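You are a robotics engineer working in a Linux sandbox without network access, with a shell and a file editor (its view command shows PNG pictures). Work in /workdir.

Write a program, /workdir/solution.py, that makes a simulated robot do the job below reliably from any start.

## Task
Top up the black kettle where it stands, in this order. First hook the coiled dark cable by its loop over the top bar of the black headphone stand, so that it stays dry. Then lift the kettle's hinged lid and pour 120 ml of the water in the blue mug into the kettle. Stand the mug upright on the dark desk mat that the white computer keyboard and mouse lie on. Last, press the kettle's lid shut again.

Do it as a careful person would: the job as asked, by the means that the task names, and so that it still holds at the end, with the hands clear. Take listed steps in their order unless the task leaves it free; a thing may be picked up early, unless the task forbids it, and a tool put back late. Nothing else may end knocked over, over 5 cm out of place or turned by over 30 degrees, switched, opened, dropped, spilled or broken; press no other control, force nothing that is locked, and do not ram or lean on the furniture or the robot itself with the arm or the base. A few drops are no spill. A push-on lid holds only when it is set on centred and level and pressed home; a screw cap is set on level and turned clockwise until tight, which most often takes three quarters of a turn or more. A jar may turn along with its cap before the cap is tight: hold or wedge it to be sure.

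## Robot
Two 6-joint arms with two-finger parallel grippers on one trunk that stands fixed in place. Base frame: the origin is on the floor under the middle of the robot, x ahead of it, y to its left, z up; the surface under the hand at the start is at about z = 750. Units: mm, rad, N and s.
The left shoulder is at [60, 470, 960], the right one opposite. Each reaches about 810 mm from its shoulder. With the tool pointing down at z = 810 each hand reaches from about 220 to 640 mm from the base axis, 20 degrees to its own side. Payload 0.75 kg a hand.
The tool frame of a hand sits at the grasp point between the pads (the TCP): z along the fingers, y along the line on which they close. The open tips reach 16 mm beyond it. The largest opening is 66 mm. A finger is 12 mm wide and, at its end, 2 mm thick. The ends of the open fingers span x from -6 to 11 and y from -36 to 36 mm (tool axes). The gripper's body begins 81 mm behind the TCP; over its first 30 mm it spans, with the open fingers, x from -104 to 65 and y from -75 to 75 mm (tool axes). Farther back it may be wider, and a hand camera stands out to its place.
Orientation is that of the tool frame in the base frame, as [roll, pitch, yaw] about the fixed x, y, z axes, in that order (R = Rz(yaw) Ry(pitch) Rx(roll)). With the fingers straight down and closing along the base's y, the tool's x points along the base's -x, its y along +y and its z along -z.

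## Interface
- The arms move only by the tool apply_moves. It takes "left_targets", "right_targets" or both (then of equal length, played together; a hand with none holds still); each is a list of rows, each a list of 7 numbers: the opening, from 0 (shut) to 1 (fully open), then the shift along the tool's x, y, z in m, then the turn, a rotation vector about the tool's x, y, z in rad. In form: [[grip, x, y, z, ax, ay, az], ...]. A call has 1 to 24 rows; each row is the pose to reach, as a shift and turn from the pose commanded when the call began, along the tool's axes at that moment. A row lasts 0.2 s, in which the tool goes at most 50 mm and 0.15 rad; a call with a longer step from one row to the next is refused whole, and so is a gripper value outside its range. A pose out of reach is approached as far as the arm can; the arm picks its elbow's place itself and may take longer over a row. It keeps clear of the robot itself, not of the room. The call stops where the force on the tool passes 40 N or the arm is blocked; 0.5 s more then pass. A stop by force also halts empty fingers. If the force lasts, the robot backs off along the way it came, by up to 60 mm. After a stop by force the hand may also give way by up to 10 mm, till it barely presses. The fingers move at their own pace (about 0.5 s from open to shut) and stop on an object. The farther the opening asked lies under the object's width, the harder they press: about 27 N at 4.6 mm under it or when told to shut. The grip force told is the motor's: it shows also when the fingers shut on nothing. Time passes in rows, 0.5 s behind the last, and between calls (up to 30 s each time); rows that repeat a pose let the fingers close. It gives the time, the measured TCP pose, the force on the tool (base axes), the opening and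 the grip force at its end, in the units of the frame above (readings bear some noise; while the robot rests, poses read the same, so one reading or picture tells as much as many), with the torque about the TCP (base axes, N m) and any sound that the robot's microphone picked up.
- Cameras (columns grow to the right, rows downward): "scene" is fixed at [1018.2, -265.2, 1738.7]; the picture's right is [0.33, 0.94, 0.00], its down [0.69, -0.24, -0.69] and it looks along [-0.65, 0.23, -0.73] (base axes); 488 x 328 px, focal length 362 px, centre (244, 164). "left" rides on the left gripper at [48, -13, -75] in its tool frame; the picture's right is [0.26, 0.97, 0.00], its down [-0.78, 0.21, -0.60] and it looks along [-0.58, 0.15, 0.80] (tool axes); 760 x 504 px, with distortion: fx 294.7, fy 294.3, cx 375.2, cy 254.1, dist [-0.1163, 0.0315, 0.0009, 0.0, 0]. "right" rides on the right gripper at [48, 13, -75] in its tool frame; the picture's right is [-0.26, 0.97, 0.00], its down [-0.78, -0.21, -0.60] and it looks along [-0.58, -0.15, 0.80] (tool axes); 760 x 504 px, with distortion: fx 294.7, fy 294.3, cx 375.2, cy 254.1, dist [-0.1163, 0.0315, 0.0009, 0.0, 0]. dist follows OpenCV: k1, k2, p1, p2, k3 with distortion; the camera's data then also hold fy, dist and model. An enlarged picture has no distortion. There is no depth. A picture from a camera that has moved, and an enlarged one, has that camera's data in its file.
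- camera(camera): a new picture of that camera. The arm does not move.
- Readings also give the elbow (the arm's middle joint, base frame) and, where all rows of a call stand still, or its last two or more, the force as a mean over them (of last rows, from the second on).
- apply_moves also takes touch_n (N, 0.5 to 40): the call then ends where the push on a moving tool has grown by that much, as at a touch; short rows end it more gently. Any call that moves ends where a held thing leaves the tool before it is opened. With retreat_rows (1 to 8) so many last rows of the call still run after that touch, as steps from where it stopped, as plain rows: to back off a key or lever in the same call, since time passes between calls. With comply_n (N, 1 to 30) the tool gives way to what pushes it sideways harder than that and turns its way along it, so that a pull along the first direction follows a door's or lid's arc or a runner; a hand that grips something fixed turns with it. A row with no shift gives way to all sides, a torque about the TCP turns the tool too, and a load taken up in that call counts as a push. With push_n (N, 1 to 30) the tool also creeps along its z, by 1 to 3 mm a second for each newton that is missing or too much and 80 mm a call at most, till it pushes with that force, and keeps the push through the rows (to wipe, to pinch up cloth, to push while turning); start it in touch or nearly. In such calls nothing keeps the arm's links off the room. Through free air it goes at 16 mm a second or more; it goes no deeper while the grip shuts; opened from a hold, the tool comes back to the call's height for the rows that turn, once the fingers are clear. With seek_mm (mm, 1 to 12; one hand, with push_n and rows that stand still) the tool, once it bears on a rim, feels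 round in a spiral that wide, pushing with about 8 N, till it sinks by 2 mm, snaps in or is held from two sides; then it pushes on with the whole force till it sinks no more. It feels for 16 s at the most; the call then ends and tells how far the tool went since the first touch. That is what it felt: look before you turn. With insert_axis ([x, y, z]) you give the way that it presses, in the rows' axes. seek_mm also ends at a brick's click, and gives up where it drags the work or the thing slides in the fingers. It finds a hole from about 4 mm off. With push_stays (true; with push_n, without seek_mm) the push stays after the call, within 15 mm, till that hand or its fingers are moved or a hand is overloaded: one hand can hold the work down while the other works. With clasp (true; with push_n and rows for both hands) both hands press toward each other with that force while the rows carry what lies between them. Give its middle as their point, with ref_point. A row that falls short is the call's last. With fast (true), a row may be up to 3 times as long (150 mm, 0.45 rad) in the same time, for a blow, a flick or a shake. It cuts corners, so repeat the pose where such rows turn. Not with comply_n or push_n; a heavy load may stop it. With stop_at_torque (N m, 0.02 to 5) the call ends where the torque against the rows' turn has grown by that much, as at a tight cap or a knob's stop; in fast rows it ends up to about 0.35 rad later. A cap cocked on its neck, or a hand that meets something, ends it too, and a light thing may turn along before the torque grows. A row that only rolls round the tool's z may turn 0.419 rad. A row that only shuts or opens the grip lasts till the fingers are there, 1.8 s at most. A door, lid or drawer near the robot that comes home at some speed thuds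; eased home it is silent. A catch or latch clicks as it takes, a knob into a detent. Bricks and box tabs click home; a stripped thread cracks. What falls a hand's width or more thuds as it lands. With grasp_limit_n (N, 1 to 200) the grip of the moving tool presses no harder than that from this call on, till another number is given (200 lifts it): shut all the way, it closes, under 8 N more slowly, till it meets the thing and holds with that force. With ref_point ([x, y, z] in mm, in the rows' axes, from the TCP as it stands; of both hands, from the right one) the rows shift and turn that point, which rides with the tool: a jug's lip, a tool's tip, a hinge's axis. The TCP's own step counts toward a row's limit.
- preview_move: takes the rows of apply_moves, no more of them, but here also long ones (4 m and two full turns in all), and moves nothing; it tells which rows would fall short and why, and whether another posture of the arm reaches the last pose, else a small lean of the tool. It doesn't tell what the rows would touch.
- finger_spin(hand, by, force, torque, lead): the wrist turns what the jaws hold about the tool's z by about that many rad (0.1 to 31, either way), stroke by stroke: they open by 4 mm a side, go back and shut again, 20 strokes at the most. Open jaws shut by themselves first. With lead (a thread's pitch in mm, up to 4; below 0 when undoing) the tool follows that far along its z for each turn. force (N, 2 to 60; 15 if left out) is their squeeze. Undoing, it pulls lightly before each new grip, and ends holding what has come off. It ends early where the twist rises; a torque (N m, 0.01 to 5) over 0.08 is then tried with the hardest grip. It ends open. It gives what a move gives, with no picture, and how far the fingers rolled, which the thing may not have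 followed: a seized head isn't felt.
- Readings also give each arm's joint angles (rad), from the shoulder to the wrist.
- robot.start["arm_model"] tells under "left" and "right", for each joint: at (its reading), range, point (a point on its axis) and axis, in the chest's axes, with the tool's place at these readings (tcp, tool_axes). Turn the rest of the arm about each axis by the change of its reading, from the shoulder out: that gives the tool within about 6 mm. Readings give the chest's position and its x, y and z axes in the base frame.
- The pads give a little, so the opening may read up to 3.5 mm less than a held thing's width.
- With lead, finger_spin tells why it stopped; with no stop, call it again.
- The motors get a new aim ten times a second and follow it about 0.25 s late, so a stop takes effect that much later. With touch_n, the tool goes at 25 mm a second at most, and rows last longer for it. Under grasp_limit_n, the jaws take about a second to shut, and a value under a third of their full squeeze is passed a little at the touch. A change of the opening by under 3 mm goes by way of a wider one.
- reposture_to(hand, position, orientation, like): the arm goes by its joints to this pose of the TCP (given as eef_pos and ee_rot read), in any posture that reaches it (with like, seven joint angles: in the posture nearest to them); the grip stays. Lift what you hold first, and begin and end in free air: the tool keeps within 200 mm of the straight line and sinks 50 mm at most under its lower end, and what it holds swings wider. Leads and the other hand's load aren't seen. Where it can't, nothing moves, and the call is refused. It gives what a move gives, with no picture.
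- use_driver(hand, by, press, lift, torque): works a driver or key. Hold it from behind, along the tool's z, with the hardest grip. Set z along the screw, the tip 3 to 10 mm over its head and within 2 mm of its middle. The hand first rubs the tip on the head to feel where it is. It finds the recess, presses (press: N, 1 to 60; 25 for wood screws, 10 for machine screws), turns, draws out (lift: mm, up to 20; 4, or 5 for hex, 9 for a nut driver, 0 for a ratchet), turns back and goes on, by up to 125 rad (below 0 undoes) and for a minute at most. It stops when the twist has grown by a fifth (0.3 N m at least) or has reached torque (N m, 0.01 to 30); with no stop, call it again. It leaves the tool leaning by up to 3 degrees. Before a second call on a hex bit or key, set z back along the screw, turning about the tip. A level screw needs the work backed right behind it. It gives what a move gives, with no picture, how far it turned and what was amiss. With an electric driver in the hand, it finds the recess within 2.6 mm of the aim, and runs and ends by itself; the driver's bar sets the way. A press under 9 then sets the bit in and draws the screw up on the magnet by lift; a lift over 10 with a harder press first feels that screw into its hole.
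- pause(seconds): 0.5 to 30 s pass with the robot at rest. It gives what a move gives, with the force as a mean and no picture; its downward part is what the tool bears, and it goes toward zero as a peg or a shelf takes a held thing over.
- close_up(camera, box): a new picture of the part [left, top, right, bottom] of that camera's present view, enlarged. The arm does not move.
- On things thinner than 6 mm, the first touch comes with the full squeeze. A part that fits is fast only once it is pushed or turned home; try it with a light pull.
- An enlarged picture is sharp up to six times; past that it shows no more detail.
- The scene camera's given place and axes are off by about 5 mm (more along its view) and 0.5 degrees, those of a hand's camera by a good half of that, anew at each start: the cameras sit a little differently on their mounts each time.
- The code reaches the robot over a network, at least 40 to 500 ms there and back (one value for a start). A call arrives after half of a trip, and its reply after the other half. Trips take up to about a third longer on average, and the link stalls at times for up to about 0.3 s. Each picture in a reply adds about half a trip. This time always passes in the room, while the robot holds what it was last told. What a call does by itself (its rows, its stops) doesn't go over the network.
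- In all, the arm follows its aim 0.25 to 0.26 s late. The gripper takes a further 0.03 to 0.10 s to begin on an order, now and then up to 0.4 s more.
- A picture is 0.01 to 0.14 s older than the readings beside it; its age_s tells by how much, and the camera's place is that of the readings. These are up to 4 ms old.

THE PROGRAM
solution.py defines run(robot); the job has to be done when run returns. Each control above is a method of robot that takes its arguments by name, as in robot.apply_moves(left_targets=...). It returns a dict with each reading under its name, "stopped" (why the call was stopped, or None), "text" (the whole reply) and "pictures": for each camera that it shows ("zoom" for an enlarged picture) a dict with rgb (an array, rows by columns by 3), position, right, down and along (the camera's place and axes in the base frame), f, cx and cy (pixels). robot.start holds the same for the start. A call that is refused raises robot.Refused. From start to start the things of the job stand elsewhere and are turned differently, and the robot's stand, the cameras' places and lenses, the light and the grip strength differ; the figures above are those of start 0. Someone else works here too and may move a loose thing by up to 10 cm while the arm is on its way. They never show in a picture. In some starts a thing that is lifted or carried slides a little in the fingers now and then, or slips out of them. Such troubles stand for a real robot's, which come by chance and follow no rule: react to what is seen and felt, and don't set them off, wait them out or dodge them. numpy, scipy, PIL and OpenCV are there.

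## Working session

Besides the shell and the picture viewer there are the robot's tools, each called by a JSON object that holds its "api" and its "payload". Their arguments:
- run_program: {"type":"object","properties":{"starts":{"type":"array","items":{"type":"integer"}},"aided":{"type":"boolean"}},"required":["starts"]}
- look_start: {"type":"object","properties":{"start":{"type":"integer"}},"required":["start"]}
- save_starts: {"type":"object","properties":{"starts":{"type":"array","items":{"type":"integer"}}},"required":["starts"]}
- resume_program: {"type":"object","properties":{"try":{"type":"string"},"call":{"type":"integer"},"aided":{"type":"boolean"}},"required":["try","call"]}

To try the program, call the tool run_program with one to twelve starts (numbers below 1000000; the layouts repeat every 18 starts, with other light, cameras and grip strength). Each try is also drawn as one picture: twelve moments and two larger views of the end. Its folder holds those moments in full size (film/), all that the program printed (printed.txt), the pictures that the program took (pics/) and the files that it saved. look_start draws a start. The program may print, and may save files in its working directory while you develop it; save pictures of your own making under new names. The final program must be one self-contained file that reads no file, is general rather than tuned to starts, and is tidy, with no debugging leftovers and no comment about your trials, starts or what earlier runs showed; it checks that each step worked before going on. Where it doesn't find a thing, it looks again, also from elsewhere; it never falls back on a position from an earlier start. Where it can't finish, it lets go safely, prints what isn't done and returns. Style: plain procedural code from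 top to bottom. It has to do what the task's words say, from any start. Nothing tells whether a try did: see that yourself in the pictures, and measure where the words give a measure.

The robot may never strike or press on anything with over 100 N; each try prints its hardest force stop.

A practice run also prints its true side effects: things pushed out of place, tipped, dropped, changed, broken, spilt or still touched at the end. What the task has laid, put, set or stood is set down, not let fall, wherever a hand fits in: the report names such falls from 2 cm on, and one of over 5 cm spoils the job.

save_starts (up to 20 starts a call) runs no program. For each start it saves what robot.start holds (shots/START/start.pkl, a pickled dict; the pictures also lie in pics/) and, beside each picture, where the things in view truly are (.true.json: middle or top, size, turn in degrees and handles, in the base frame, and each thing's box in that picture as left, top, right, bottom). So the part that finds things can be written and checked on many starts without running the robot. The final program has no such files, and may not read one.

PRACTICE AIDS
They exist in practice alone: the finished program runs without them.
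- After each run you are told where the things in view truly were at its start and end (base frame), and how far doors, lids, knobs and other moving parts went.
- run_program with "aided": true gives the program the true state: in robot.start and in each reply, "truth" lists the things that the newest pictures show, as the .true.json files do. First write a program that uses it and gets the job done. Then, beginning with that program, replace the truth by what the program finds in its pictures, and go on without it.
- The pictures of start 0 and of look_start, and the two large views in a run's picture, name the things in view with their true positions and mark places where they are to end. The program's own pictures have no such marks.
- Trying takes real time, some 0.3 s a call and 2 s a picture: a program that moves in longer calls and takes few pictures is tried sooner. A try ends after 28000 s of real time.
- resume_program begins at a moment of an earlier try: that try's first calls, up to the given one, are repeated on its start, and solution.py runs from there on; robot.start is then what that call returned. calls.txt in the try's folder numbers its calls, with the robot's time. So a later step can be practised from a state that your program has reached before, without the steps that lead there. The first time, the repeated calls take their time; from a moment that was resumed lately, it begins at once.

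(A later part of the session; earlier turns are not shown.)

```bash
cd /workdir/dev; cat p3_things.py
```

```text
# ---------------------------------------------------------------- shapes of the things
# Each has its origin on the desk under its axis. Its x points to the kettle's or the mug's handle, to the
# tip of the stand's bar or to the cable's plugs.

def spaced(corners, step):
    """Points along a polyline and its directions there."""
    corners = np.array(corners, float)
    length = np.r_[0, np.cumsum(np.linalg.norm(np.diff(corners, axis=0), axis=1))]
    marks = (np.arange(int(length[-1] / step) + 1) + 0.5) * length[-1] / (int(length[-1] / step) + 1)
    ahead, behind = (np.column_stack([np.interp(marks + d, length, c) for c in corners.T]) for d in (0.3, -0.3))
    return (ahead + behind) / 2, unit(ahead - behind)


def arc(radius, z, first=0, last=360):
    return radius * heading(np.linspace(first, last, 61) * DEG) + z * Z


def make_shape(edges=(), rods=(), cones=(), circles=(), guards=(), step=6.0):
    """edges: polylines; rods: (polyline, radius); cones: (x, lower z, its radius, upper z, its radius);
    circles: (radius, z) to search by; guards: rods that only serve for keeping clear."""
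    lines = [spaced(edge, step) for edge in edges] + [np.zeros((2, 0, 3))]
    tubes = [np.column_stack([*spaced(line, step)]) for line, _ in rods]
    tubes = [np.column_stack([t, np.tile([radius, 0], (len(t), 1))]) for t, (_, radius) in zip(tubes, rods)]
    for x, z0, r0, z1, r1 in cones:
        if z1 - z0 > 25:
            at, way = spaced([(x, 0, z0), (x, 0, z1)], step)
            tubes.append(np.column_stack([at, way, np.interp(at[:, 2], (z0, z1), (r0, r1)), np.full(len(at), (r1 - r0) / (z1 - z0))]))
    points, tubes = np.vstack([p for p, _ in lines]), np.vstack(tubes + [np.zeros((0, 8))])
    extent = np.vstack([points, tubes[:, :3]])
    middle = (extent.min(0) + extent.max(0)) / 2
    return SimpleNamespace(
        points=points, ways=np.vstack([d for _, d in lines]), cones=cones, circles=circles, tubes=tubes,
        middle=middle, size=np.linalg.norm(extent - middle, axis=1).max() + 25,
        rods=[(np.array(a, float), np.array(b, float), r) for line, r in (*rods, *guards) for a, b in zip(line, line[1:])])


MUG_RADIUS, MUG_HEIGHT, MUG_BORE, MUG_FLOOR = 39.0, 95.0, 34.3, 6.0
EAR = [([(41, y, 76), (50, y, 80), (60, y, 76), (68, y, 66), (71, y, 54), (68, y, 40), (60, y, 27), (50, y, 20), (41, y, 16)], 4)
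       for y in (-3, 3)]
HANDLE = make_shape(rods=EAR, step=4.0)
MUG = make_shape(
    edges=[arc(MUG_RADIUS - 1.2, MUG_HEIGHT - 0.4), arc(MUG_RADIUS - 1, 1)], cones=[(0, 0, MUG_RADIUS, MUG_HEIGHT - 1, MUG_RADIUS)],
    rods=EAR, circles=[(MUG_RADIUS - 1.2, MUG_HEIGHT)], step=4.0)

RIM, RIM_RADIUS, HINGE, KNOB, LID_OPEN = 196.0, 59.0, np.array([62.0, 0, 199]), np.array([-13.0, 0, 221]), 82 * DEG
SPOUT = [(-30, 51, RIM), (-46, 35, RIM), (-60, 19, RIM), (-72, 8, RIM), (-77, 0, RIM)]
KETTLE = make_shape(
    edges=[arc(RIM_RADIUS, RIM, -120, 120), SPOUT, SPOUT * np.array([1, -1, 1]), arc(77, 4)],
    cones=[(0, 0, 78, RIM - 2, RIM_RADIUS), (-45, 170, 20, RIM - 2, 30)],
    rods=[([(66, 0, 174), (100, 0, 173), (117, 0, 166), (126, 0, 150), (129, 0, 70), (122, 0, 52), (105, 0, 43), (78, 0, 42)], 11.5),
          ([(40, -69, 22), (55, -95, 22)], 8)],
    circles=[(RIM_RADIUS, RIM), (77, 4)])
LID = make_shape(
    edges=[arc(57.5, 200, -133, 133), [(-39, -41, 200), (-39, 41, 200)], arc(11, KNOB[2]) + KNOB[0] * X],
    cones=[(7, 188, 44, 204, 48), (KNOB[0], 205, 5, 225, 11)], step=4.0,
    guards=[([*arc(53, 198, -133, 133)[::10], (-36, -39, 198)], 7)])
LID_KNOB = make_shape(edges=[arc(11, KNOB[2]) + KNOB[0] * X], cones=LID.cones[1:], step=2.0)

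BAR, BAR_RADIUS, POST, BEND, TIP = 262.0, 8.0, -36.0, 52.0, np.array([66.0, 0, 272])
STAND = make_shape(
    edges=[arc(65, 8)], cones=[(0, 0, 65, 8, 65)], circles=[(65, 8)],
    rods=[([(POST, 0, 12), (POST, 0, BAR - 8)], 6.5), ([(POST + 4, 0, BAR), (BEND, 0, BAR), TIP], BAR_RADIUS)], step=5.0)

COIL, COIL_HALF, COIL_Z = 29.5, 5.0, 6.0
CABLE = make_shape(
    edges=[[(53, y, 6), (85, y, 5)] for y in (17.5, 6.5, -8.5, -15.5)] + [[(86, 7, 5), (86, 17, 5)], [(86, -9, 5), (86, -15, 5)]],
    rods=[([tuple(p) for p in arc(COIL, COIL_Z)[::3]], COIL_HALF), ([(36, 15, 4), (42, 12, 4), (52, 12, 4)], 1.3),
          ([(35, -15, 4), (42, -12, 4), (52, -12, 4)], 1.3)],
    circles=[(COIL - COIL_HALF, COIL_Z), (COIL + COIL_HALF, COIL_Z)], step=3.0)
LOOP = make_shape(rods=[(arc(COIL - 1, 0)[::3], COIL_HALF - 1)], step=3.0)
SHAPES = {"kettle": KETTLE, "mug": MUG, "stand": STAND, "cable": CABLE, "lid": LID}


def lid_pose(kettle, angle):
    return kettle @ shift(HINGE) @ turn(Y, angle) @ shift(-HINGE)


def distance_to(shape, points):
    """Signed distance of points, in a shape's own axes, from its solids."""
    nearest = np.full(points.shape[:-1], 1e4)
    for x, z0, r0, z1, r1 in shape.cones:
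        z = points[..., 2]
        side = np.hypot(points[..., 0] - x, points[..., 1]) - np.interp(z, (z0, z1), (r0, r1))
        end = np.maximum(z0 - z, z - z1)
        nearest = np.minimum(nearest, np.where((side > 0) & (end > 0), np.hypot(side, end), np.maximum(side, end)))
    for a, b, radius in shape.rods:
        along = np.clip((points - a) @ (b - a) / ((b - a) @ (b - a)), 0, 1)
        nearest = np.minimum(nearest, np.linalg.norm(points - a - along[..., None] * (b - a), axis=-1) - radius)
    return nearest


def behind_cones(shape, points, eye):
    """Whether a shape's thick parts hide points from an eye, all in its own axes."""
    steps = np.array([3, 6, 10, 15, 22, 30, 45, 60, 80, 100, 125, 150, 180, 220, 260, 300, 350.0])
    steps = np.minimum(steps, np.linalg.norm(eye - points, axis=1)[:, None])
    along = points[:, None] + steps[..., None] * unit(eye - points)[:, None]
    return (distance_to(SimpleNamespace(cones=shape.cones, rods=()), along) < -1.0).any(1)


# A finger as two convex solids: faces (a, b, c, d) with a x + b y + c z + d < 0 inside, and y counted outward from its pad.
FINGER_SOLIDS = np.array([[[0, -1, -0.075, 1.2], [0, 1, 0.39, -8.2], [0, 0, 1, -16], [-1, 0, 0.33, -10.3], [1, 0.38, 0.33, -13], [0, 0, -1, -49]],
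                          [[0, -1, -0.075, 1.2], [0, 1, 0, -26], [0, 0, 1, 45], [-1, 0, 0, -30], [1, 0, 0, -24], [0, 0, -1, -72]]])


def behind_balls(balls, points, eye):
    """Whether balls hide points from an eye."""
    sight, toward = unit(eye - points)[..., None, :], balls[..., None, :, :3] - points[..., None, :]
    along = (toward * sight).sum(-1)
    return (((toward ** 2).sum(-1) - along ** 2 < balls[..., None, :, 3] ** 2)
            & (along > 0) & (along < np.linalg.norm(eye - points, axis=-1)[..., None])).any(-1)


def behind_robot(view, points):
    hidden = behind_balls(view.screen, points, view.pose[:3, 3])
    return hidden if view.camera == "scene" else hidden | behind_fingers(view, points)


def behind_fingers(view, points):
    hidden = np.zeros(len(points), bool)
    local = placed(inverse(view.tool), np.vstack([view.pose[:3, 3], points]))
    for side, faces in product((-1, 1), FINGER_SOLIDS):
        outside = (local * [1, side, 1] - view.width / 2 * Y) @ faces[:, :3].T + faces[:, 3] - 2.0
        slope = outside[1:] - outside[0]
        cross = -outside[0] / np.where(np.abs(slope) < 1e-9, 1e-9, slope)
        hidden |= np.where(slope < 0, cross, 0).max(1) < np.where(slope >= 0, cross, 1).min(1).clip(max=1)
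    return hidden


def outline(shape, eye):
    """Points and directions of the edges that a shape shows to an eye, in its own axes."""
    at, way, radius, slope = shape.tubes[:, :3], shape.tubes[:, 3:6], shape.tubes[:, 6], shape.tubes[:, 7]
    height = ((eye - at) * way).sum(1)
    toward = eye - at - height[:, None] * way
    cosine = (radius + slope * height) / np.maximum(np.linalg.norm(toward, axis=1), 1e-6)
    keep = (np.abs(cosine) < 0.95) & (np.abs(height) < 8 * np.linalg.norm(toward, axis=1))
    points, ways = [shape.points], [shape.ways]
    for side in (-1, 1):
        sine = side * np.sqrt(1 - np.minimum(cosine ** 2, 1))
        out = cosine[:, None] * unit(toward) + sine[:, None] * np.cross(way, unit(toward))
        points.append((at + radius[:, None] * out)[keep])
        ways.append((way + slope[:, None] * out)[keep])
    points, ways = np.vstack(points), np.vstack(ways)
    shown = ~behind_cones(shape, points, eye)
    return points[shown], ways[shown]


def visible_outline(view, shape, pose, blockers=()):
    """The outline's points in view: in the shape's axes, as pixels, and the edge's normal there."""
    eye = view.pose[None, :3, 3]
    points, ways = outline(shape, placed(inverse(pose), eye)[0])
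    base = placed(pose, points)
    pixels, seen = project(view, base)
    seen &= ~behind_robot(view, base)
    for other, at in blockers:
        seen &= ~behind_cones(other, placed(inverse(at), base), placed(inverse(at), eye)[0])
    along = unit(project(view, placed(pose, points + 0.5 * ways))[0] - pixels)
    return points[seen], pixels[seen], along[seen][:, ::-1] * [-1, 1]


# ---------------------------------------------------------------- finding the things

def tensor(rgb, sigma):
    """Strength and doubled direction of the colour edges of a picture."""
    shade = blur(np.log(rgb.astype(np.float32) + 8), sigma)
    gx, gy = (cv2.Sobel(shade, cv2.CV_32F, *order, scale=1 / 8) for order in ((1, 0), (0, 1)))
    return np.dstack([(gx * gx + gy * gy).mean(-1), (gx * gx - gy * gy).mean(-1), (2 * gx * gy).mean(-1)])


def edges_of(view):
    if "edges" not in view.cache:
        view.cache["edges"] = tensor(view.rgb, 0.9)
    return view.cache["edges"]


def lined_up(edges, normals):
    """From -1 to 1: how well clear edges have these normals."""
    nx, ny = normals[..., 0], normals[..., 1]
    return (edges[..., 1] * (nx * nx - ny * ny) + edges[..., 2] * 2 * nx * ny) / (edges[..., 0] + 0.014 ** 2)


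def support(views, parts, blockers=(), slack=1.0):
    """Share of the outlines of (shape, pose) parts that the views show as edges, give or take `slack` mm."""
    total, count = 0.0, 0
    for view, (shape, pose) in product(views, parts):
        points, pixels, normals = visible_outline(view, shape, pose, blockers)
        if len(points):
            size = slack * view.f / np.linalg.norm(placed(pose, points) - view.pose[:3, 3], axis=1)
            across = pixels[:, None] + (size[:, None] * np.linspace(-1, 1, 5))[..., None] * normals[:, None]
            total += (np.maximum(lined_up(sample(edges_of(view), across), normals[:, None]), 0) ** 3).max(1).sum()
            count += len(points)
    return total / (count + 30)


def edge_matches(view, shape, pose, reach, blockers):
    """Outline points with the likeliest edge within `reach` mm: points, edge pixels, normals, mm for a pixel."""
    points, pixels, normals = visible_outline(view, shape, pose, blockers)
    if not len(points):
        return points, pixels, normals, np.zeros(0)
    size = np.linalg.norm(placed(pose, points) - view.pose[:3, 3], axis=1) / view.f
    steps = np.linspace(-1, 1, 2 * int(np.clip(reach / np.median(size), 4, 40)) + 1)
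    offsets = np.maximum(reach / size, 2.5)[:, None] * steps
    edges = sample(edges_of(view), pixels[:, None] + offsets[..., None] * normals[:, None])
    strength = np.sqrt(edges[..., 0])
    worth = np.maximum(lined_up(edges, normals[:, None]), 0) ** 3 * strength ** 0.4 * np.exp(-steps ** 2)
    worth[:, 1:-1] *= (strength[:, 1:-1] >= strength[:, :-2]) & (strength[:, 1:-1] >= strength[:, 2:])
    rows, best = np.arange(len(points)), worth[:, 1:-1].argmax(1) + 1
    fine = peak_offset(strength[rows, best - 1], strength[rows, best], strength[rows, best + 1]).clip(-1, 1)
    found = pixels + (offsets[rows, best] + fine * (offsets[:, 1] - offsets[:, 0]))[:, None] * normals
    keep = worth[rows, best] > 0.015
    return points[keep], found[keep], normals[keep], size[keep]


# The mug's rounded lip and foot: the ring's radius and height, the rounding's radius and the angle up to which it is blue.
MUG_LIP, MUG_FOOT, MUG_TAPER = (36.75, 92.7, 2.3, 60 * DEG), (32.5, 5.5, 5.5, 86 * DEG), 0.012


def mug_edges(eye):
    """The mug's outline for an eye, in its own axes: points, directions, ways across, and where blue lies behind and white ahead."""
    out, edges = heading(np.arange(0, 360, 3) * DEG), []
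    for up, (ring, height, rounding, glaze) in ((1, MUG_LIP), (-1, MUG_FOOT)):
        toward = wrap(np.arctan2(up * (eye[2] - height), out @ eye - ring) - glaze)
        span = np.arccos(np.minimum(rounding / np.hypot(eye[2] - height, out @ eye - ring), 1))
        angle = glaze + np.clip(0, toward - span, toward + span)
        shown = (angle > 0) & ((angle <= glaze) | (up > 0 and eye[2] > MUG_HEIGHT + 0.1 * np.linalg.norm(eye)))
        normal, side = np.cos(angle)[:, None] * out + up * np.sin(angle)[:, None] * Z, np.sign(glaze - angle)
        across = up * np.cross(normal, np.cross(Z, out)) * (side == 0)[:, None] + side[:, None] * normal
        edges.append(np.column_stack([ring * out + height * Z + rounding * normal, np.cross(Z, out), across, side >= 0, side <= 0])[shown])
    if np.hypot(*eye[:2]) > 1.2 * MUG_RADIUS:
        for side in heading(np.arctan2(eye[1], eye[0]) + np.array([-1, 1]) * np.arccos(MUG_RADIUS / np.hypot(*eye[:2]))):
            edges.append([(*(MUG_RADIUS - MUG_TAPER * (MUG_LIP[1] - z)) * side[:2], z, *Z, *side, 1, 0) for z in range(8, 90, 2)])
    return np.split(np.vstack(edges), [3, 6, 9, 10], axis=1)


def blue_and_white(view):
    if "colours" not in view.cache:
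        colour = blur(view.rgb, 0.8)
        view.cache["colours"] = np.dstack([colour[..., 2] - colour[..., 0], 0.5 * colour[..., 0]]) / (blur(colour.mean(-1), 12) + 12)[..., None]
    return view.cache["colours"]


def mug_matches(view, shape, pose, reach, blockers):
    """Like edge_matches, for the borders of the mug's blue outside and of its white rim."""
    points, ways, outward, blue, white = mug_edges(placed(inverse(pose), view.pose[None, :3, 3])[0])
    pixels, seen = project(view, placed(pose, points))
    normals = unit(project(view, placed(pose, points + 0.5 * ways))[0] - pixels)[:, ::-1] * [-1, 1]
    normals *= np.sign((normals * (project(view, placed(pose, points + 0.5 * outward))[0] - pixels)).sum(1, keepdims=True))
    size = np.linalg.norm(placed(pose, points) - view.pose[:3, 3], axis=1) / view.f
    steps = np.linspace(-1, 1, 121)
    across = pixels[:, None] + (np.maximum(reach / size, 5)[:, None] * steps)[..., None] * normals[:, None]
    behind, ahead = (sample(blue_and_white(view), across + d * normals[:, None]) for d in (-1.5, 1.5))
    fall = (blue * (behind - ahead)[..., 0] * (behind[..., 0] > 0.03) + white * (ahead - behind)[..., 1] * (ahead[..., 0] < 0.15))
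    rows, best = np.arange(len(points)), (fall * np.exp(-0.7 * steps ** 2)).argmax(1)
    keep = seen & (fall[rows, best] > 0.12) & ~behind_robot(view, placed(pose, points))
    return points[keep], across[rows, best][keep], normals[keep], size[keep]


def fit_outline(views, parts_at, spread, reaches, blockers=(), matcher=edge_matches):
    """The unknowns x for which the (shape, pose) parts of parts_at(x) lie on the views' edges."""
    x = np.zeros(len(spread))
    for reach in reaches:
        found = [(view, k, *matcher(view, shape, pose, reach, blockers))
                 for view, (k, (shape, pose)) in product(views, enumerate(parts_at(x)))]

        def errors(x):
            parts = parts_at(x)
            return np.concatenate([((project(view, placed(parts[k][1], points))[0] - pixels) * normals).sum(1) * size / 2
                                   for view, k, points, pixels, normals, size in found])
        x = least_squares(errors, x, spread, reach / 8, 3)
    return x


def parts_of(w, name, pose):
    parts = [(SHAPES[name], pose)]
    return parts + [(LID, lid_pose(pose, w.lid))] if name == "kettle" else parts


def blockers_for(w, name):
    return [(SHAPES[other], pose) for other, pose in w.things.items() if other != name and other in ("kettle", "mug")]


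def fit_standing(w, name, views, pose, reaches, spread=(20, 20, 0.01, 0.4)):
    """Fits the place and the turn of a thing that stands upright."""
    def moved(x):
        return shift(x[:3]) @ pose @ turn(Z, x[3])
    return moved(fit_outline(views, lambda x: parts_of(w, name, moved(x)), spread, reaches, blockers_for(w, name)))


def fit_mug(view, mug, reaches, tilts, axis=X):
    """Fits the mug's place and tilt to a view; also gives the shares of its rim and of its whole outline that show.
    tilts: about how far it may tilt around a base axis, and across that."""
    def moved(x):
        return mug @ shift(0, 0, 85) @ twist(np.r_[x[0] * around + x[1] * np.cross(Z, around), x[2:]]) @ shift(0, 0, -85)
    around = unit(axis @ mug[:3, :3] * [1, 1, 0])
    pose = moved(fit_outline([view], lambda x: [(MUG, moved(x))], [*tilts, 10, 10, 10], reaches, matcher=mug_matches))
    points, pixels, normals, size = mug_matches(view, MUG, pose, 1.5, ())
    close = np.abs(((project(view, placed(pose, points))[0] - pixels) * normals).sum(1) * size) < 0.7
    return pose, np.sum(close & (points[:, 2] > MUG_LIP[1])) / 120, close.sum() / 260


def by_handle(view, mug):
    """The mug's pose, turned about its axis to where a view shows its handle, if it does."""
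    angles = np.arange(-30, 31, 2) * DEG
    worth = np.array([support([view], [(HANDLE, pose)], [(MUG, mug)]) for pose in mug @ turn(Z, angles)]) - 0.1 * angles ** 2
    return mug @ turn(Z, angles[worth.argmax()]) if worth.max() > np.median(worth) + 0.09 else mug


def circle_votes(views, circles, grid):
    """For each point of a desk grid, how clearly the views show level circles around it."""
    votes = 0
    for radius, z in circles:
        span = np.arange(-int(radius / CELL) - 4, int(radius / CELL) + 5) * CELL
        dy, dx = np.meshgrid(span, span, indexing="ij")
        band = np.exp(-0.5 * ((np.hypot(dx, dy) - radius) / 2.0) ** 2) / (dx ** 2 + dy ** 2 + 1)
        field, cover = 0, 0
        for view in views:
            pixels, seen = project(view, grid + z * Z)
            if seen.any():
                edges = tensor(sample(view.rgb, pixels), 0.7)
                seen = ndimage.minimum_filter(seen, 5)
                field = field + edges[..., 1:] * (seen / (edges[..., 0] + 0.02 ** 2))[..., None]
                cover = cover + seen
        if np.any(cover):
            total = (band * (dx ** 2 + dy ** 2)).sum()
            votes = votes + (cv2.filter2D(field[..., 0], -1, band * (dx ** 2 - dy ** 2) / total)
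                             + cv2.filter2D(field[..., 1], -1, band * 2 * dx * dy / total)) / np.sqrt(blur(cover, radius / CELL / 2) + 1)
    return votes + np.zeros(grid.shape[:2])


def blueness(views, pose):
    """Share of the mug's side that shows blue, in the view where it is greatest."""
    best = 0.0
    for view in views:
        facing = np.arctan2(*(view.pose[:3, 3] - pose[:3, 3])[1::-1])
        side = pose[:3, 3] + np.vstack([MUG_RADIUS * heading(facing + np.linspace(-0.7, 0.7, 5)) + z * Z for z in (30, 50, 70)])
        pixels, seen = project(view, side)
        colour = sample(view.rgb, pixels).astype(float)
        best = max(best, np.mean(seen & (colour[:, 2] > 1.3 * colour[:, 0] + 3)))
    return best


def search(w, name, views, near=None, within=140):
    """The likeliest pose of a standing thing in the views and its support; near: only around this point."""
    grid = PLAN[60:320, 100:-100]
    if near is not None:
        i, j = cell_of(near)
        cells = int((within + 90) / CELL)
        grid = PLAN[max(i - cells, 0):i + cells, max(j - cells, 0):j + cells]
    votes = circle_votes(views, SHAPES[name].circles, grid)
    peaks = (votes == ndimage.maximum_filter(votes, 9)) & (votes > 0)
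    if near is not None:
        peaks &= np.linalg.norm((grid - near)[..., :2], axis=-1) < within
    spots = grid[peaks][np.argsort(-votes[peaks])]
    if name == "mug":
        spots = [spot for spot in spots[:12] if blueness(views, shift(spot)) > 0.3]
    blockers, best = blockers_for(w, name), (None, 0.0)
    for spot in spots[:3]:
        seeing = [view for view in views if project(view, spot + np.outer([0, 100, 200], Z))[1].any()]
        seeing = sorted(seeing, key=lambda view: np.linalg.norm(view.pose[:3, 3] - spot) / view.f)[:8]
        turns = shift(spot) @ turn(Z, np.arange(0, 360, 8) * DEG)
        worth = np.array([support(seeing, parts_of(w, name, pose), blockers, 4) for pose in turns])
        tops = np.flatnonzero(worth == ndimage.maximum_filter(worth, 5, mode="wrap"))
        for k in tops[np.argsort(-worth[tops])][:2]:
            pose = fit_standing(w, name, seeing, turns[k], (7, 4, 2.5))
            best = max(best, (pose, support(seeing, parts_of(w, name, pose), blockers, 1.5)), key=lambda b: b[1])
        if best[1] > 0.6:
            break
    return best


def find_mat(w):
    """The mat shows as a long, thin, dark line with the white keyboard behind it; also maps how far the things on it are."""
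    maps, ridge, cover = [], 0, 0
    for view in w.views:
        if view.camera != "scene":
            image, seen = from_above([view])
            seen &= ~behind_fingers(view, PLAN.reshape(-1, 3)).reshape(seen.shape)
            maps.append(np.ma.array(image.mean(-1), mask=~seen)[::2, ::2])
            shade = np.log(image.mean(-1) + 3)
            before, behind = np.roll(shade, 2, 0), np.roll(shade, -2, 0)
            even = ndimage.minimum_filter(seen, 7) & (np.abs(before - behind) < 0.2) & (before < np.log(170))
            ridge, cover = ridge + even * np.clip(np.minimum(before, behind) - shade, 0, 0.15), cover + even
    ridge = blur(ridge / (cover + 1), 0.6)
    yaw, depth = np.meshgrid(np.arange(-15, 15, 0.2) * DEG, np.arange(380, 720, 1.0))
    along = np.arange(-500, 700, 4.0)
    best = np.argmax([ridge[cell_of(d * X + along[:, None] * heading(row + np.pi / 2)[:, None])].mean(-1)
                      for row, d in zip(yaw, depth[:, 0])])
    inward, edge = heading(yaw.flat[best]), depth.flat[best] * X + DESK * Z
    line = ndimage.median_filter(ridge[cell_of(edge + along[:, None] * np.cross(Z, inward))], 21)
    shown = along[line > max(0.5 * np.percentile(line, 75), 0.012)]
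    shade = np.ma.median(np.ma.stack(maps), 0).filled(255).repeat(2, 0).repeat(2, 1)
    inside = (PLAN - edge) @ inward
    white = (blur(shade, 1.5) > 2 * np.median(shade[(np.abs(inside) < 100) & (np.abs(PLAN[..., 1]) < 500)])) & (inside > 0)
    if len(shown) < 100 or white[(inside < MAT_DEPTH) & (PLAN[..., 1] > shown.min())].sum() < 2000:
        return None
    return SimpleNamespace(edge=edge, inward=inward, ends=(shown.min(), shown.max()),
                           clutter=CELL * ndimage.distance_transform_edt(~white & (inside < MAT_DEPTH)))


def water_level(view, mug):
    """Height of the water in the mug's middle, and the share of its edge that shows."""
    colour = np.log(blur(view.rgb, 0.8) + 5)
    out = heading(np.arange(0, 360, 2) * DEG)
    ring = MUG_BORE * (out - (out @ mug[2, :3] / mug[2, 2])[:, None] * Z)
    eye = placed(inverse(mug), view.pose[None, :3, 3])[0]

    def matches(view, shape, pose, reach, blockers):
        """Like edge_matches, for the line inside which the wall loses red without growing brighter."""
        wall = placed(inverse(mug) @ pose, ring)
        mouth = wall + (MUG_HEIGHT - wall[:, 2:]) / (eye[2] - wall[:, 2:]) * (eye - wall)
        pixels, seen = project(view, placed(pose, ring))
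        normals = unit(np.roll(pixels, 1, 0) - np.roll(pixels, -1, 0))[:, ::-1] * [-1, 1]
        normals *= np.sign((normals * (pixels - pixels.mean(0))).sum())
        size = np.linalg.norm(wall - eye, axis=1) / view.f
        steps = np.linspace(-1, 1, 101)
        across = pixels[:, None] + (reach * steps / size[:, None])[..., None] * normals[:, None]
        inside, outside = (sample(colour, across + side * max(0.45 / size.mean(), 1.3) * normals[:, None]) for side in (-1, 1))
        change = ndimage.uniform_filter1d(outside - inside, 3, 0, mode="wrap")
        fall = (change[..., 0] - change[..., 1:].mean(-1)) * (change[..., 1] > -0.1)
        rows, best = np.arange(len(ring)), (fall * np.exp(-0.3 * steps ** 2)).argmax(1)
        keep = (seen & ~behind_robot(view, placed(pose, ring)) & (np.hypot(*mouth.T[:2]) < MUG_BORE - 2)
                & (fall[rows, best] > 0.025))
        return ring[keep], across[rows, best][keep], normals[keep], size[keep]
    found = []
    for guess in range(12, 80, 8):
        x = guess * Z + fit_outline([view], lambda x: [(MUG, mug @ shift(guess * Z + x))], [0.4, 0.4, 30], (4, 3, 2, 1, 1), matcher=matches)
        points, pixels, normals, size = matches(view, MUG, mug @ shift(x), 1.5, ())
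        miss = ((project(view, placed(mug @ shift(x), points))[0] - pixels) * normals).sum(1) * size
        found.append((x[2], np.sum(np.abs(miss) < 0.3) / len(ring)))
    return max(found, key=lambda f: f[1])
```

```bash
cd /workdir/dev; cat p4_plan.py p5_look.py
```

```text
# ---------------------------------------------------------------- keeping clear
# Arms and what they hold are sets of balls: rows of x, y, z and radius.

FINGER = np.array([(x, 1.2 - 0.075 * z + r, z, r) for z in (14, 9, 2, -8, -21, -37, -56) for r in [3.5 - 0.157 * z]
                   for x in np.linspace(0.33 * z - 10.3 + r, 15.5 - 0.47 * z - r, 3)])
PALM = np.array([(x, y, -83, 16) for x in (-11, 16) for y in (-61, -37, -12, 12, 37, 61)]
                + [(50, y, -80, 19) for y in (-18, 18)] + [(-5, 0, z, 41) for z in (-120, -160, -200)]
                + [(-85, y, z, 27) for y in (-10, 10) for z in (-108, -128)] + [(-50, 0, -135, 28)], float)
LOADS = {"mug": np.array([(0, 0, z, 40) for z in (35, 55, 68)] + [(*p, 9) for p in spaced(arc(32, 88), 16)[0]]
                         + [(*p, 9) for p in spaced(arc(32, 8), 16)[0]] + [(*a, 8) for a, _, _ in MUG.rods]),
         "cable": np.array([(*p, 6) for p in spaced(arc(COIL, COIL_Z), 9)[0]]
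                           + [(x, y, 6, 7) for x in (44, 56, 68, 80) for y in (-12, 12)])}
PLATFORM = np.array([182, 842])   # the front and the top of the robot's stand


def has(arm, name):
    return arm.load is not None and arm.load.name == name


def finger_balls(width):
    one = FINGER + [0, width / 2, 0, 0]
    return np.vstack([one, one * [1, -1, 1, 1]])


def carried(pose, balls):
    at = placed(pose, balls[:, :3])
    return np.concatenate([at, np.broadcast_to(balls[:, 3:], at.shape[:-1] + (1,))], -1)


def arm_balls(arm, q):
    """Balls of the hand's body, the forearm and the upper arm."""
    shoulder, elbow, _, tool = links(arm, q)
    return np.concatenate([carried(tool, PALM), carried(elbow, np.array([(0, 0, z, 38.0) for z in range(0, 300, 45)])),
                           carried(shoulder, np.array([(0, 0, z, 42.0) for z in (170, 235)]))], -2)


def in_the_way(arm, camera):
    """Balls of an arm that may block another camera's sight than its own, and of the cable in its hand."""
    q, balls = joints_now(arm), [np.zeros((0, 4))]
    if camera != arm.hand:
        balls += [arm_balls(arm, q), carried(tool_at(arm, q), finger_balls(arm.width))]
    if has(arm, "cable"):
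        balls.append(carried(tool_at(arm, q) @ arm.load.pose, LOADS["cable"] + [0, 0, 0, 1.5]))
    return np.vstack(balls)


def obstacles(w, lid=None):
    """The things in the room by name, as (shape, pose)."""
    held = [arm.load.name for arm in w.arms.values() if arm.load]
    found = {name: (SHAPES[name], pose) for name, pose in w.things.items() if name not in held}
    if "kettle" in found:
        found["lid"] = (LID, lid_pose(w.things["kettle"], w.lid if lid is None else lid))
    return found


def room_left(w, arm, balls, skip=()):
    """Least distance, over the last but one axis, of balls from everything that isn't skipped."""
    at, radius = balls[..., :3], balls[..., 3]
    over = np.stack([at[..., 0] - PLATFORM[0], at[..., 2] - PLATFORM[1]], -1)
    free = np.minimum(np.linalg.norm(over.clip(min=0), axis=-1), np.hypot(at[..., 0] + 60, at[..., 1]) - 90)
    if "desk" not in skip:
        free = np.minimum(free, at[..., 2] - DESK)
    if w.mat is not None:
        free = np.minimum(free, np.maximum(w.mat.clutter[cell_of(at)], at[..., 2] - DESK - 45))
    for other in w.arms.values():
        free = np.minimum(free, np.linalg.norm(at - other.shoulder + 30 * Z, axis=-1) - 85)
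        if other is not arm:
            _, elbow, _, tool = links(other, joints_now(other))
            bulk = [carried(tool, np.array([(0, 0, -30, 70.0), (-20, 0, -120, 105)])),
                    carried(elbow, np.array([(0, 0, z, 55.0) for z in (0, 80, 160, 240)]))]
            if other.load:
                bulk.append(carried(tool @ other.load.pose, np.array([(10, 0, 45, 80.0)])))
            for *centre, size in np.vstack(bulk):
                free = np.minimum(free, np.linalg.norm(at - centre, axis=-1) - size)
    for name, (shape, pose) in obstacles(w).items():
        if name not in skip:
            local = placed(inverse(pose), at)
            near = np.linalg.norm(local - shape.middle, axis=-1) < shape.size + radius + 50
            free[near] = np.minimum(free[near], distance_to(shape, local[near]))
    return np.minimum((free - radius).min(-1), 50)


def clearance(w, arm, q, width=None, touched=(), load=None, skip=()):
    """Room around the arm; the fingers and the load may meet what is `touched`, and nothing minds what is skipped."""
    tool, load = tool_at(arm, q), load or arm.load
    front = carried(tool, finger_balls(arm.opening if width is None else width))
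    if load:
        front = np.concatenate([front, carried(tool @ load.pose, LOADS[load.name])], -2)
        skip = (*skip, load.name)
    return np.minimum(room_left(w, arm, front, (*touched, *skip)), room_left(w, arm, arm_balls(arm, q), skip))


def joint_path(arm, poses):
    """Joint angles along rows of poses, and the least room that each row leaves the joints (below 0: no way)."""
    q, room = joints_for(arm, poses)
    jump = np.abs(np.diff(q, axis=-2)).max((-1, -2))
    return q, np.where(jump < 1.0, room.min(-1), -1)


def tilt_of(pose):
    return np.arccos(np.clip(pose[..., 2, 2], -1, 1))


def mug_tilt(arm, q):
    if has(arm, "mug"):
        return tilt_of(tool_at(arm, q) @ arm.load.pose)
    return np.zeros(q.shape[:-1])


def righted(mug, share=1.0):
    """The mug's pose with a share of its tilt taken out, turning about the middle of its rim."""
    top = mug[:3, 3] + MUG_HEIGHT * mug[:3, 2]
    return shift(top) @ turn(unit(np.cross(mug[:3, 2], Z)), share * tilt_of(mug)) @ shift(-top) @ mug


def carries(arm, goal):
    """Joint paths on which the held mug turns and tilts steadily, bowed this way or that; the shortest first."""
    top = arm.load.pose @ shift(0, 0, MUG_HEIGHT)
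    ends = tool_at(arm, np.array([joints_now(arm), goal])) @ top
    tilts = unit(np.cross(ends[:, 2, :3], Z)) * tilt_of(ends)[:, None]
    level = ends @ turn(unit(tilts), -tilt_of(ends))
    yaws = np.arctan2(level[:, 1, 0], level[:, 0, 0])
    random, count = np.random.default_rng(0), 1200
    steady, boldness = np.linspace(0, 1, 41), np.linspace(0, 1, count)[:, None] ** 0.5
    bow = boldness * np.sin(np.pi * steady)
    early = steady + bow * random.uniform(-0.3, 0.3, (3, count, 1))
    detour = random.normal([0, 0, 70], 80, (count, 1, 3)) * np.sqrt(bow * boldness)[..., None]
    swing = wrap(yaws[1] - yaws[0])
    swing = swing - 2 * np.pi * np.sign(swing) * (np.arange(count) % 2)[:, None]
    tilt = tilts[0] + early[0, ..., None] * (tilts[1] - tilts[0])
    tops = (shift(ends[0, :3, 3] + early[1, ..., None] * (ends[1, :3, 3] - ends[0, :3, 3]) + detour)
            @ turn(Z, yaws[0] + early[2] * swing) @ turn(unit(tilt), np.linalg.norm(tilt, axis=-1)))
    q, room = joint_path(arm, tops @ inverse(top))
    steps = np.abs(np.diff(q, axis=1)).max(-1)
    length = np.linalg.norm(np.diff(tops[..., :3, 3], axis=1), axis=-1).sum(1) + 100 * steps.sum(1) + 600 * steps.max(1)
    return q[ranked(300 * ease(room + 4 * DEG, 16 * DEG) - length, 300)]


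def by_trees(arm, goal, clear):
    """A joint path to a goal, found by growing a random tree from either end; None if they don't meet."""
    start, random = joints_now(arm), np.random.default_rng(0)
    trees = [(start, None)], [(goal, None)]

    def nearest(tree, q):
        return min(tree, key=lambda node: np.abs((node[0] - q) * [3, 3, 2, 1, 1, 0.5]).sum())
    for count in range(1500):
        ours, theirs = trees[count % 2], trees[1 - count % 2]
        aim = start + random.random() * (goal - start) + random.normal(size=6) * [0.4, 0.5, 0.5, 0.6, 0.6, 0.6]
        node = nearest(ours, aim)
        q = node[0] + (aim - node[0]) * min(1, random.uniform(0.1, 0.6) / np.abs(aim - node[0]).max())
        if mug_tilt(arm, q) > 8 * DEG:
            mug = tool_at(arm, q) @ arm.load.pose
            q = joints_for(arm, righted(mug, random.uniform(0.2, 1)) @ inverse(arm.load.pose))[0]
        if not clear(joint_line(node[0], q)):
            continue
        ours.append((q, node))
        meeting = nearest(theirs, q)
        if clear(joint_line(q, meeting[0])):
            way = []
            for node in (ours[-1], meeting)[::1 - 2 * (count % 2)]:
                way.reverse()
                while node:
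                    way.append(node[0])
                    node = node[1]
            path, at = [], 0
            while at < len(way) - 1:
                ahead = next(k for k in range(len(way) - 1, at, -1) if k == at + 1 or clear(joint_line(way[at], way[k])))
                path.append(joint_line(way[at], way[ahead]))
                at = ahead
            return np.vstack(path)
    return None


def route(w, arm, goal):
    """A joint path through free air to a goal, or None. Only near its ends may it have as little room as they have."""
    ends = np.array([joints_now(arm), goal])
    end_room, end_joints, end_tilt = clearance(w, arm, ends), joint_room(arm, ends), mug_tilt(arm, ends)
    plain = carries(arm, goal) if has(arm, "mug") else [joint_line(*ends)]

    def clear(path):
        away = np.maximum(np.abs(path[:, None] - ends).max(-1) - 0.1, 0)
        return ((joint_room(arm, path) >= np.minimum(0, (end_joints - 0.02 + 0.1 * away).min(1))).all()
                and (mug_tilt(arm, path) <= np.maximum(12 * DEG, (end_tilt + 0.05 - 0.2 * away).max(1))).all()
                and (clearance(w, arm, path) >= np.minimum(margin, (end_room - 1.5 + 40 * away).min(1))).all())
    for margin in (25, 14):
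        path = next(filter(clear, plain), None)
        path = by_trees(arm, goal, clear) if path is None else path
        if path is not None:
            return path
    return None


def travel(w, arm, goal, pace=45.0):
    """Goes through free air to a joint goal; tells whether it got there."""
    path = route(w, arm, goal)
    return path is not None and not follow(w, arm, path, pace)


def glide(w, arm, poses, pace=15.0, **options):
    """Takes the tool along straight lines through poses; tells why it didn't get there, if so."""
    poses = [tool_now(arm), *np.reshape(poses, (-1, 4, 4))]
    dense = np.vstack([between(a, b, int(max(np.multiply(gap(a, b), (0.2, 30)))) + 2)[1:] for a, b in zip(poses, poses[1:])])
    q, room = joints_for(arm, dense)
    if room.min() < -3.5 * DEG or np.abs(np.diff(np.vstack([joints_now(arm), q]), axis=0)).max() > 0.7:
        return "out of reach"
    return follow(w, arm, q, pace, **options)


# ---------------------------------------------------------------- choosing poses, and looking again

def grid(*axes):
    """All combinations of angles given in degrees."""
    return [part.ravel() * DEG for part in np.meshgrid(*axes, indexing="ij")]


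def ranked(worth, count):
    """Indices of the best few that are possible at all."""
    best = np.argsort(-worth)[:count]
    return best[np.isfinite(worth[best])]


def ease(room, enough):
    """A cost for too little room: 0 with enough of it, -1 with none, and impossible below that."""
    return np.where(room > 0, -(1 - np.minimum(room / enough, 1)) ** 2, -np.inf)


SURE = 0.45   # the support from which a thing counts as seen


def nearest_arm(w, name):
    return min(w.arms.values(), key=lambda arm: np.linalg.norm(arm.shoulder - w.things[name][:3, 3]))


def other_arm(w, arm):
    return next(other for other in w.arms.values() if other is not arm)


def rest(w, arm):
    if not (travel(w, arm, rest_joints(arm)) or travel(w, arm, rest_joints(arm))):
        raise RuntimeError(f"the {arm.hand} arm finds no way back")


def watch(w, arm, target, distance, elevations=(50, 65, 80), bearings=range(0, 360, 30)):
    """A view of a target by the hand's camera from one of these directions; None if the arm can't get there."""
    bearing, elevation, roll = grid(bearings, elevations, np.arange(0, 360, 30))
    toward = np.cos(elevation)[:, None] * heading(bearing) + np.sin(elevation)[:, None] * Z
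    way = unit(distance * Z - w.on_tool[arm.hand][:3, 3])
    askew = shift(0, 0, distance) @ turn(unit(np.cross(way, Z)), np.arccos(way[2])) @ shift(0, 0, -distance)
    q, room = joints_for(arm, aimed(target + distance * toward, target, roll) @ askew)
    sight = target + np.linspace(65, distance, 7)[:, None] * toward[:, None]
    blocked = behind_balls(in_the_way(other_arm(w, arm), arm.hand), sight[:, -1], target)
    for shape, pose in parts_of(w, "kettle", w.things["kettle"]):
        blocked |= distance_to(shape, placed(inverse(pose), sight)).min(-1) < 22
    worth = ease(room, 15 * DEG) + ease(clearance(w, arm, q) - 15, 25) - 0.15 * np.abs(q - joints_now(arm)).max(-1) - blocked
    for k in ranked(worth, 3):
        if travel(w, arm, q[k], 20 if arm.load else 45):
            return take(w, arm.hand)
    return None


def refit(w, name, view):
    """A thing's pose as a view shows it about where it was; None if it doesn't."""
    pose = fit_standing(w, name, [view], w.things[name], (7, 4, 2.5, 1.5), (8, 8, 2, 0.1))
    if name != "mug":
        return pose if support([view], parts_of(w, name, pose), blockers_for(w, name), 1.5) > SURE else None
    mug, rim, _ = fit_mug(view, pose, (5, 3, 1.5), (0.002, 0.002))
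    return by_handle(view, shift(mug[:3, 3] - pose[:3, 3]) @ pose) if rim > 0.3 else None


def from_afar(w, name, beyond=0):
    """The scene camera's enlarged view of a thing's last place, if it has one."""
    return zoom_on(w, "scene", (w.things[name] @ shift(SHAPES[name].middle))[:3, 3], SHAPES[name].size + beyond)


def confirm(w, name, view):
    """Whether a thing is still about where it was: the hand's view fits it anew, or else the scene camera vouches for it."""
    pose = refit(w, name, view)
    if pose is not None:
        w.things[name] = pose
        return True
    afar = from_afar(w, name)
    pose = refit(w, name, afar) if afar else None
    return pose is not None and np.all(np.less(gap(pose, w.things[name]), (8, 12 * DEG)))


def look_for(w, arm, name):
    """Finds a thing near where it was last, with the scene camera and the hand's, which goes round till it sees it."""
    near, found = w.things[name][:3, 3], False
    for number, side in enumerate((0, 0, 90, 270, 180, 45, 315)):
        aim = w.things[name][:3, 3] + SHAPES[name].middle[2] * Z + (not found) * 50 * heading(side * DEG)
        bearings = np.arange(0, 360, 30) if number < 3 else side + np.arange(120, 241, 30)
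        view = watch(w, arm, aim, 170 + SHAPES[name].size, bearings=bearings) if number else take(w, arm.hand)
        pose, share = search(w, name, [seen for seen in (view, from_afar(w, name, 90)) if seen], near)
        if share > SURE:
            w.things[name], found = pose, True
            if view and support([view], parts_of(w, name, pose), blockers_for(w, name), 1.5) > SURE:
                return
    if not found:
        raise RuntimeError(f"the {name} can't be found")


def find_things(w):
    """Finds the mat and the things in the survey, and takes further views while anything is missing."""
    spots = [(x, y, DESK + 60) for x in (330, 520) for y in (-380, 280, -120, 60)]
    while True:
        if w.mat is None:
            w.mat = find_mat(w)
            if w.mat:
                calibrate(w)
        for name in ("kettle", "mug", "stand", "cable"):
            if name not in w.things:
                pose, share = search(w, name, w.views)
                if share > SURE:
                    w.things[name] = pose
        missing = [name for name in ("kettle", "mug", "stand", "cable") if name not in w.things] + ["mat"] * (w.mat is None)
        if not missing:
            return
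        if not spots:
            raise RuntimeError("can't find the " + " or the ".join(missing))
        for spot in (spots.pop(0), spots.pop(0)):
            arm = w.arms["left" if spot[1] > 0 else "right"]
            goal = joints_for(arm, aimed(np.array([spot[0] - 60, 0.7 * spot[1] - 110 * arm.side, 1100]), spot, 0.0))[0]
            if not follow(w, arm, joint_line(joints_now(arm), goal), 45):
                w.views.append(take(w, arm.hand))
            follow(w, arm, joint_line(joints_now(arm), rest_joints(arm)), 45)


def close_in(w, arm, name, stages):
    """Takes the hand through poses given in a thing's axes, looking before each whether the thing is still there."""
    if not travel(w, arm, joints_for(arm, w.things[name] @ stages[0])[0]):
        return False
    way = []
    for number, stage in enumerate(stages[1:], 2):
        way.append(tool_now(arm))
        if (not confirm(w, name, take(w, arm.hand))
                or glide(w, arm, w.things[name] @ stage, 10, learn=number < len(stages))
                or gap(tool_now(arm), w.things[name] @ stage)[0] > 9):
            glide(w, arm, way[::-1], 12, learn=False)
            return False
    return True
```

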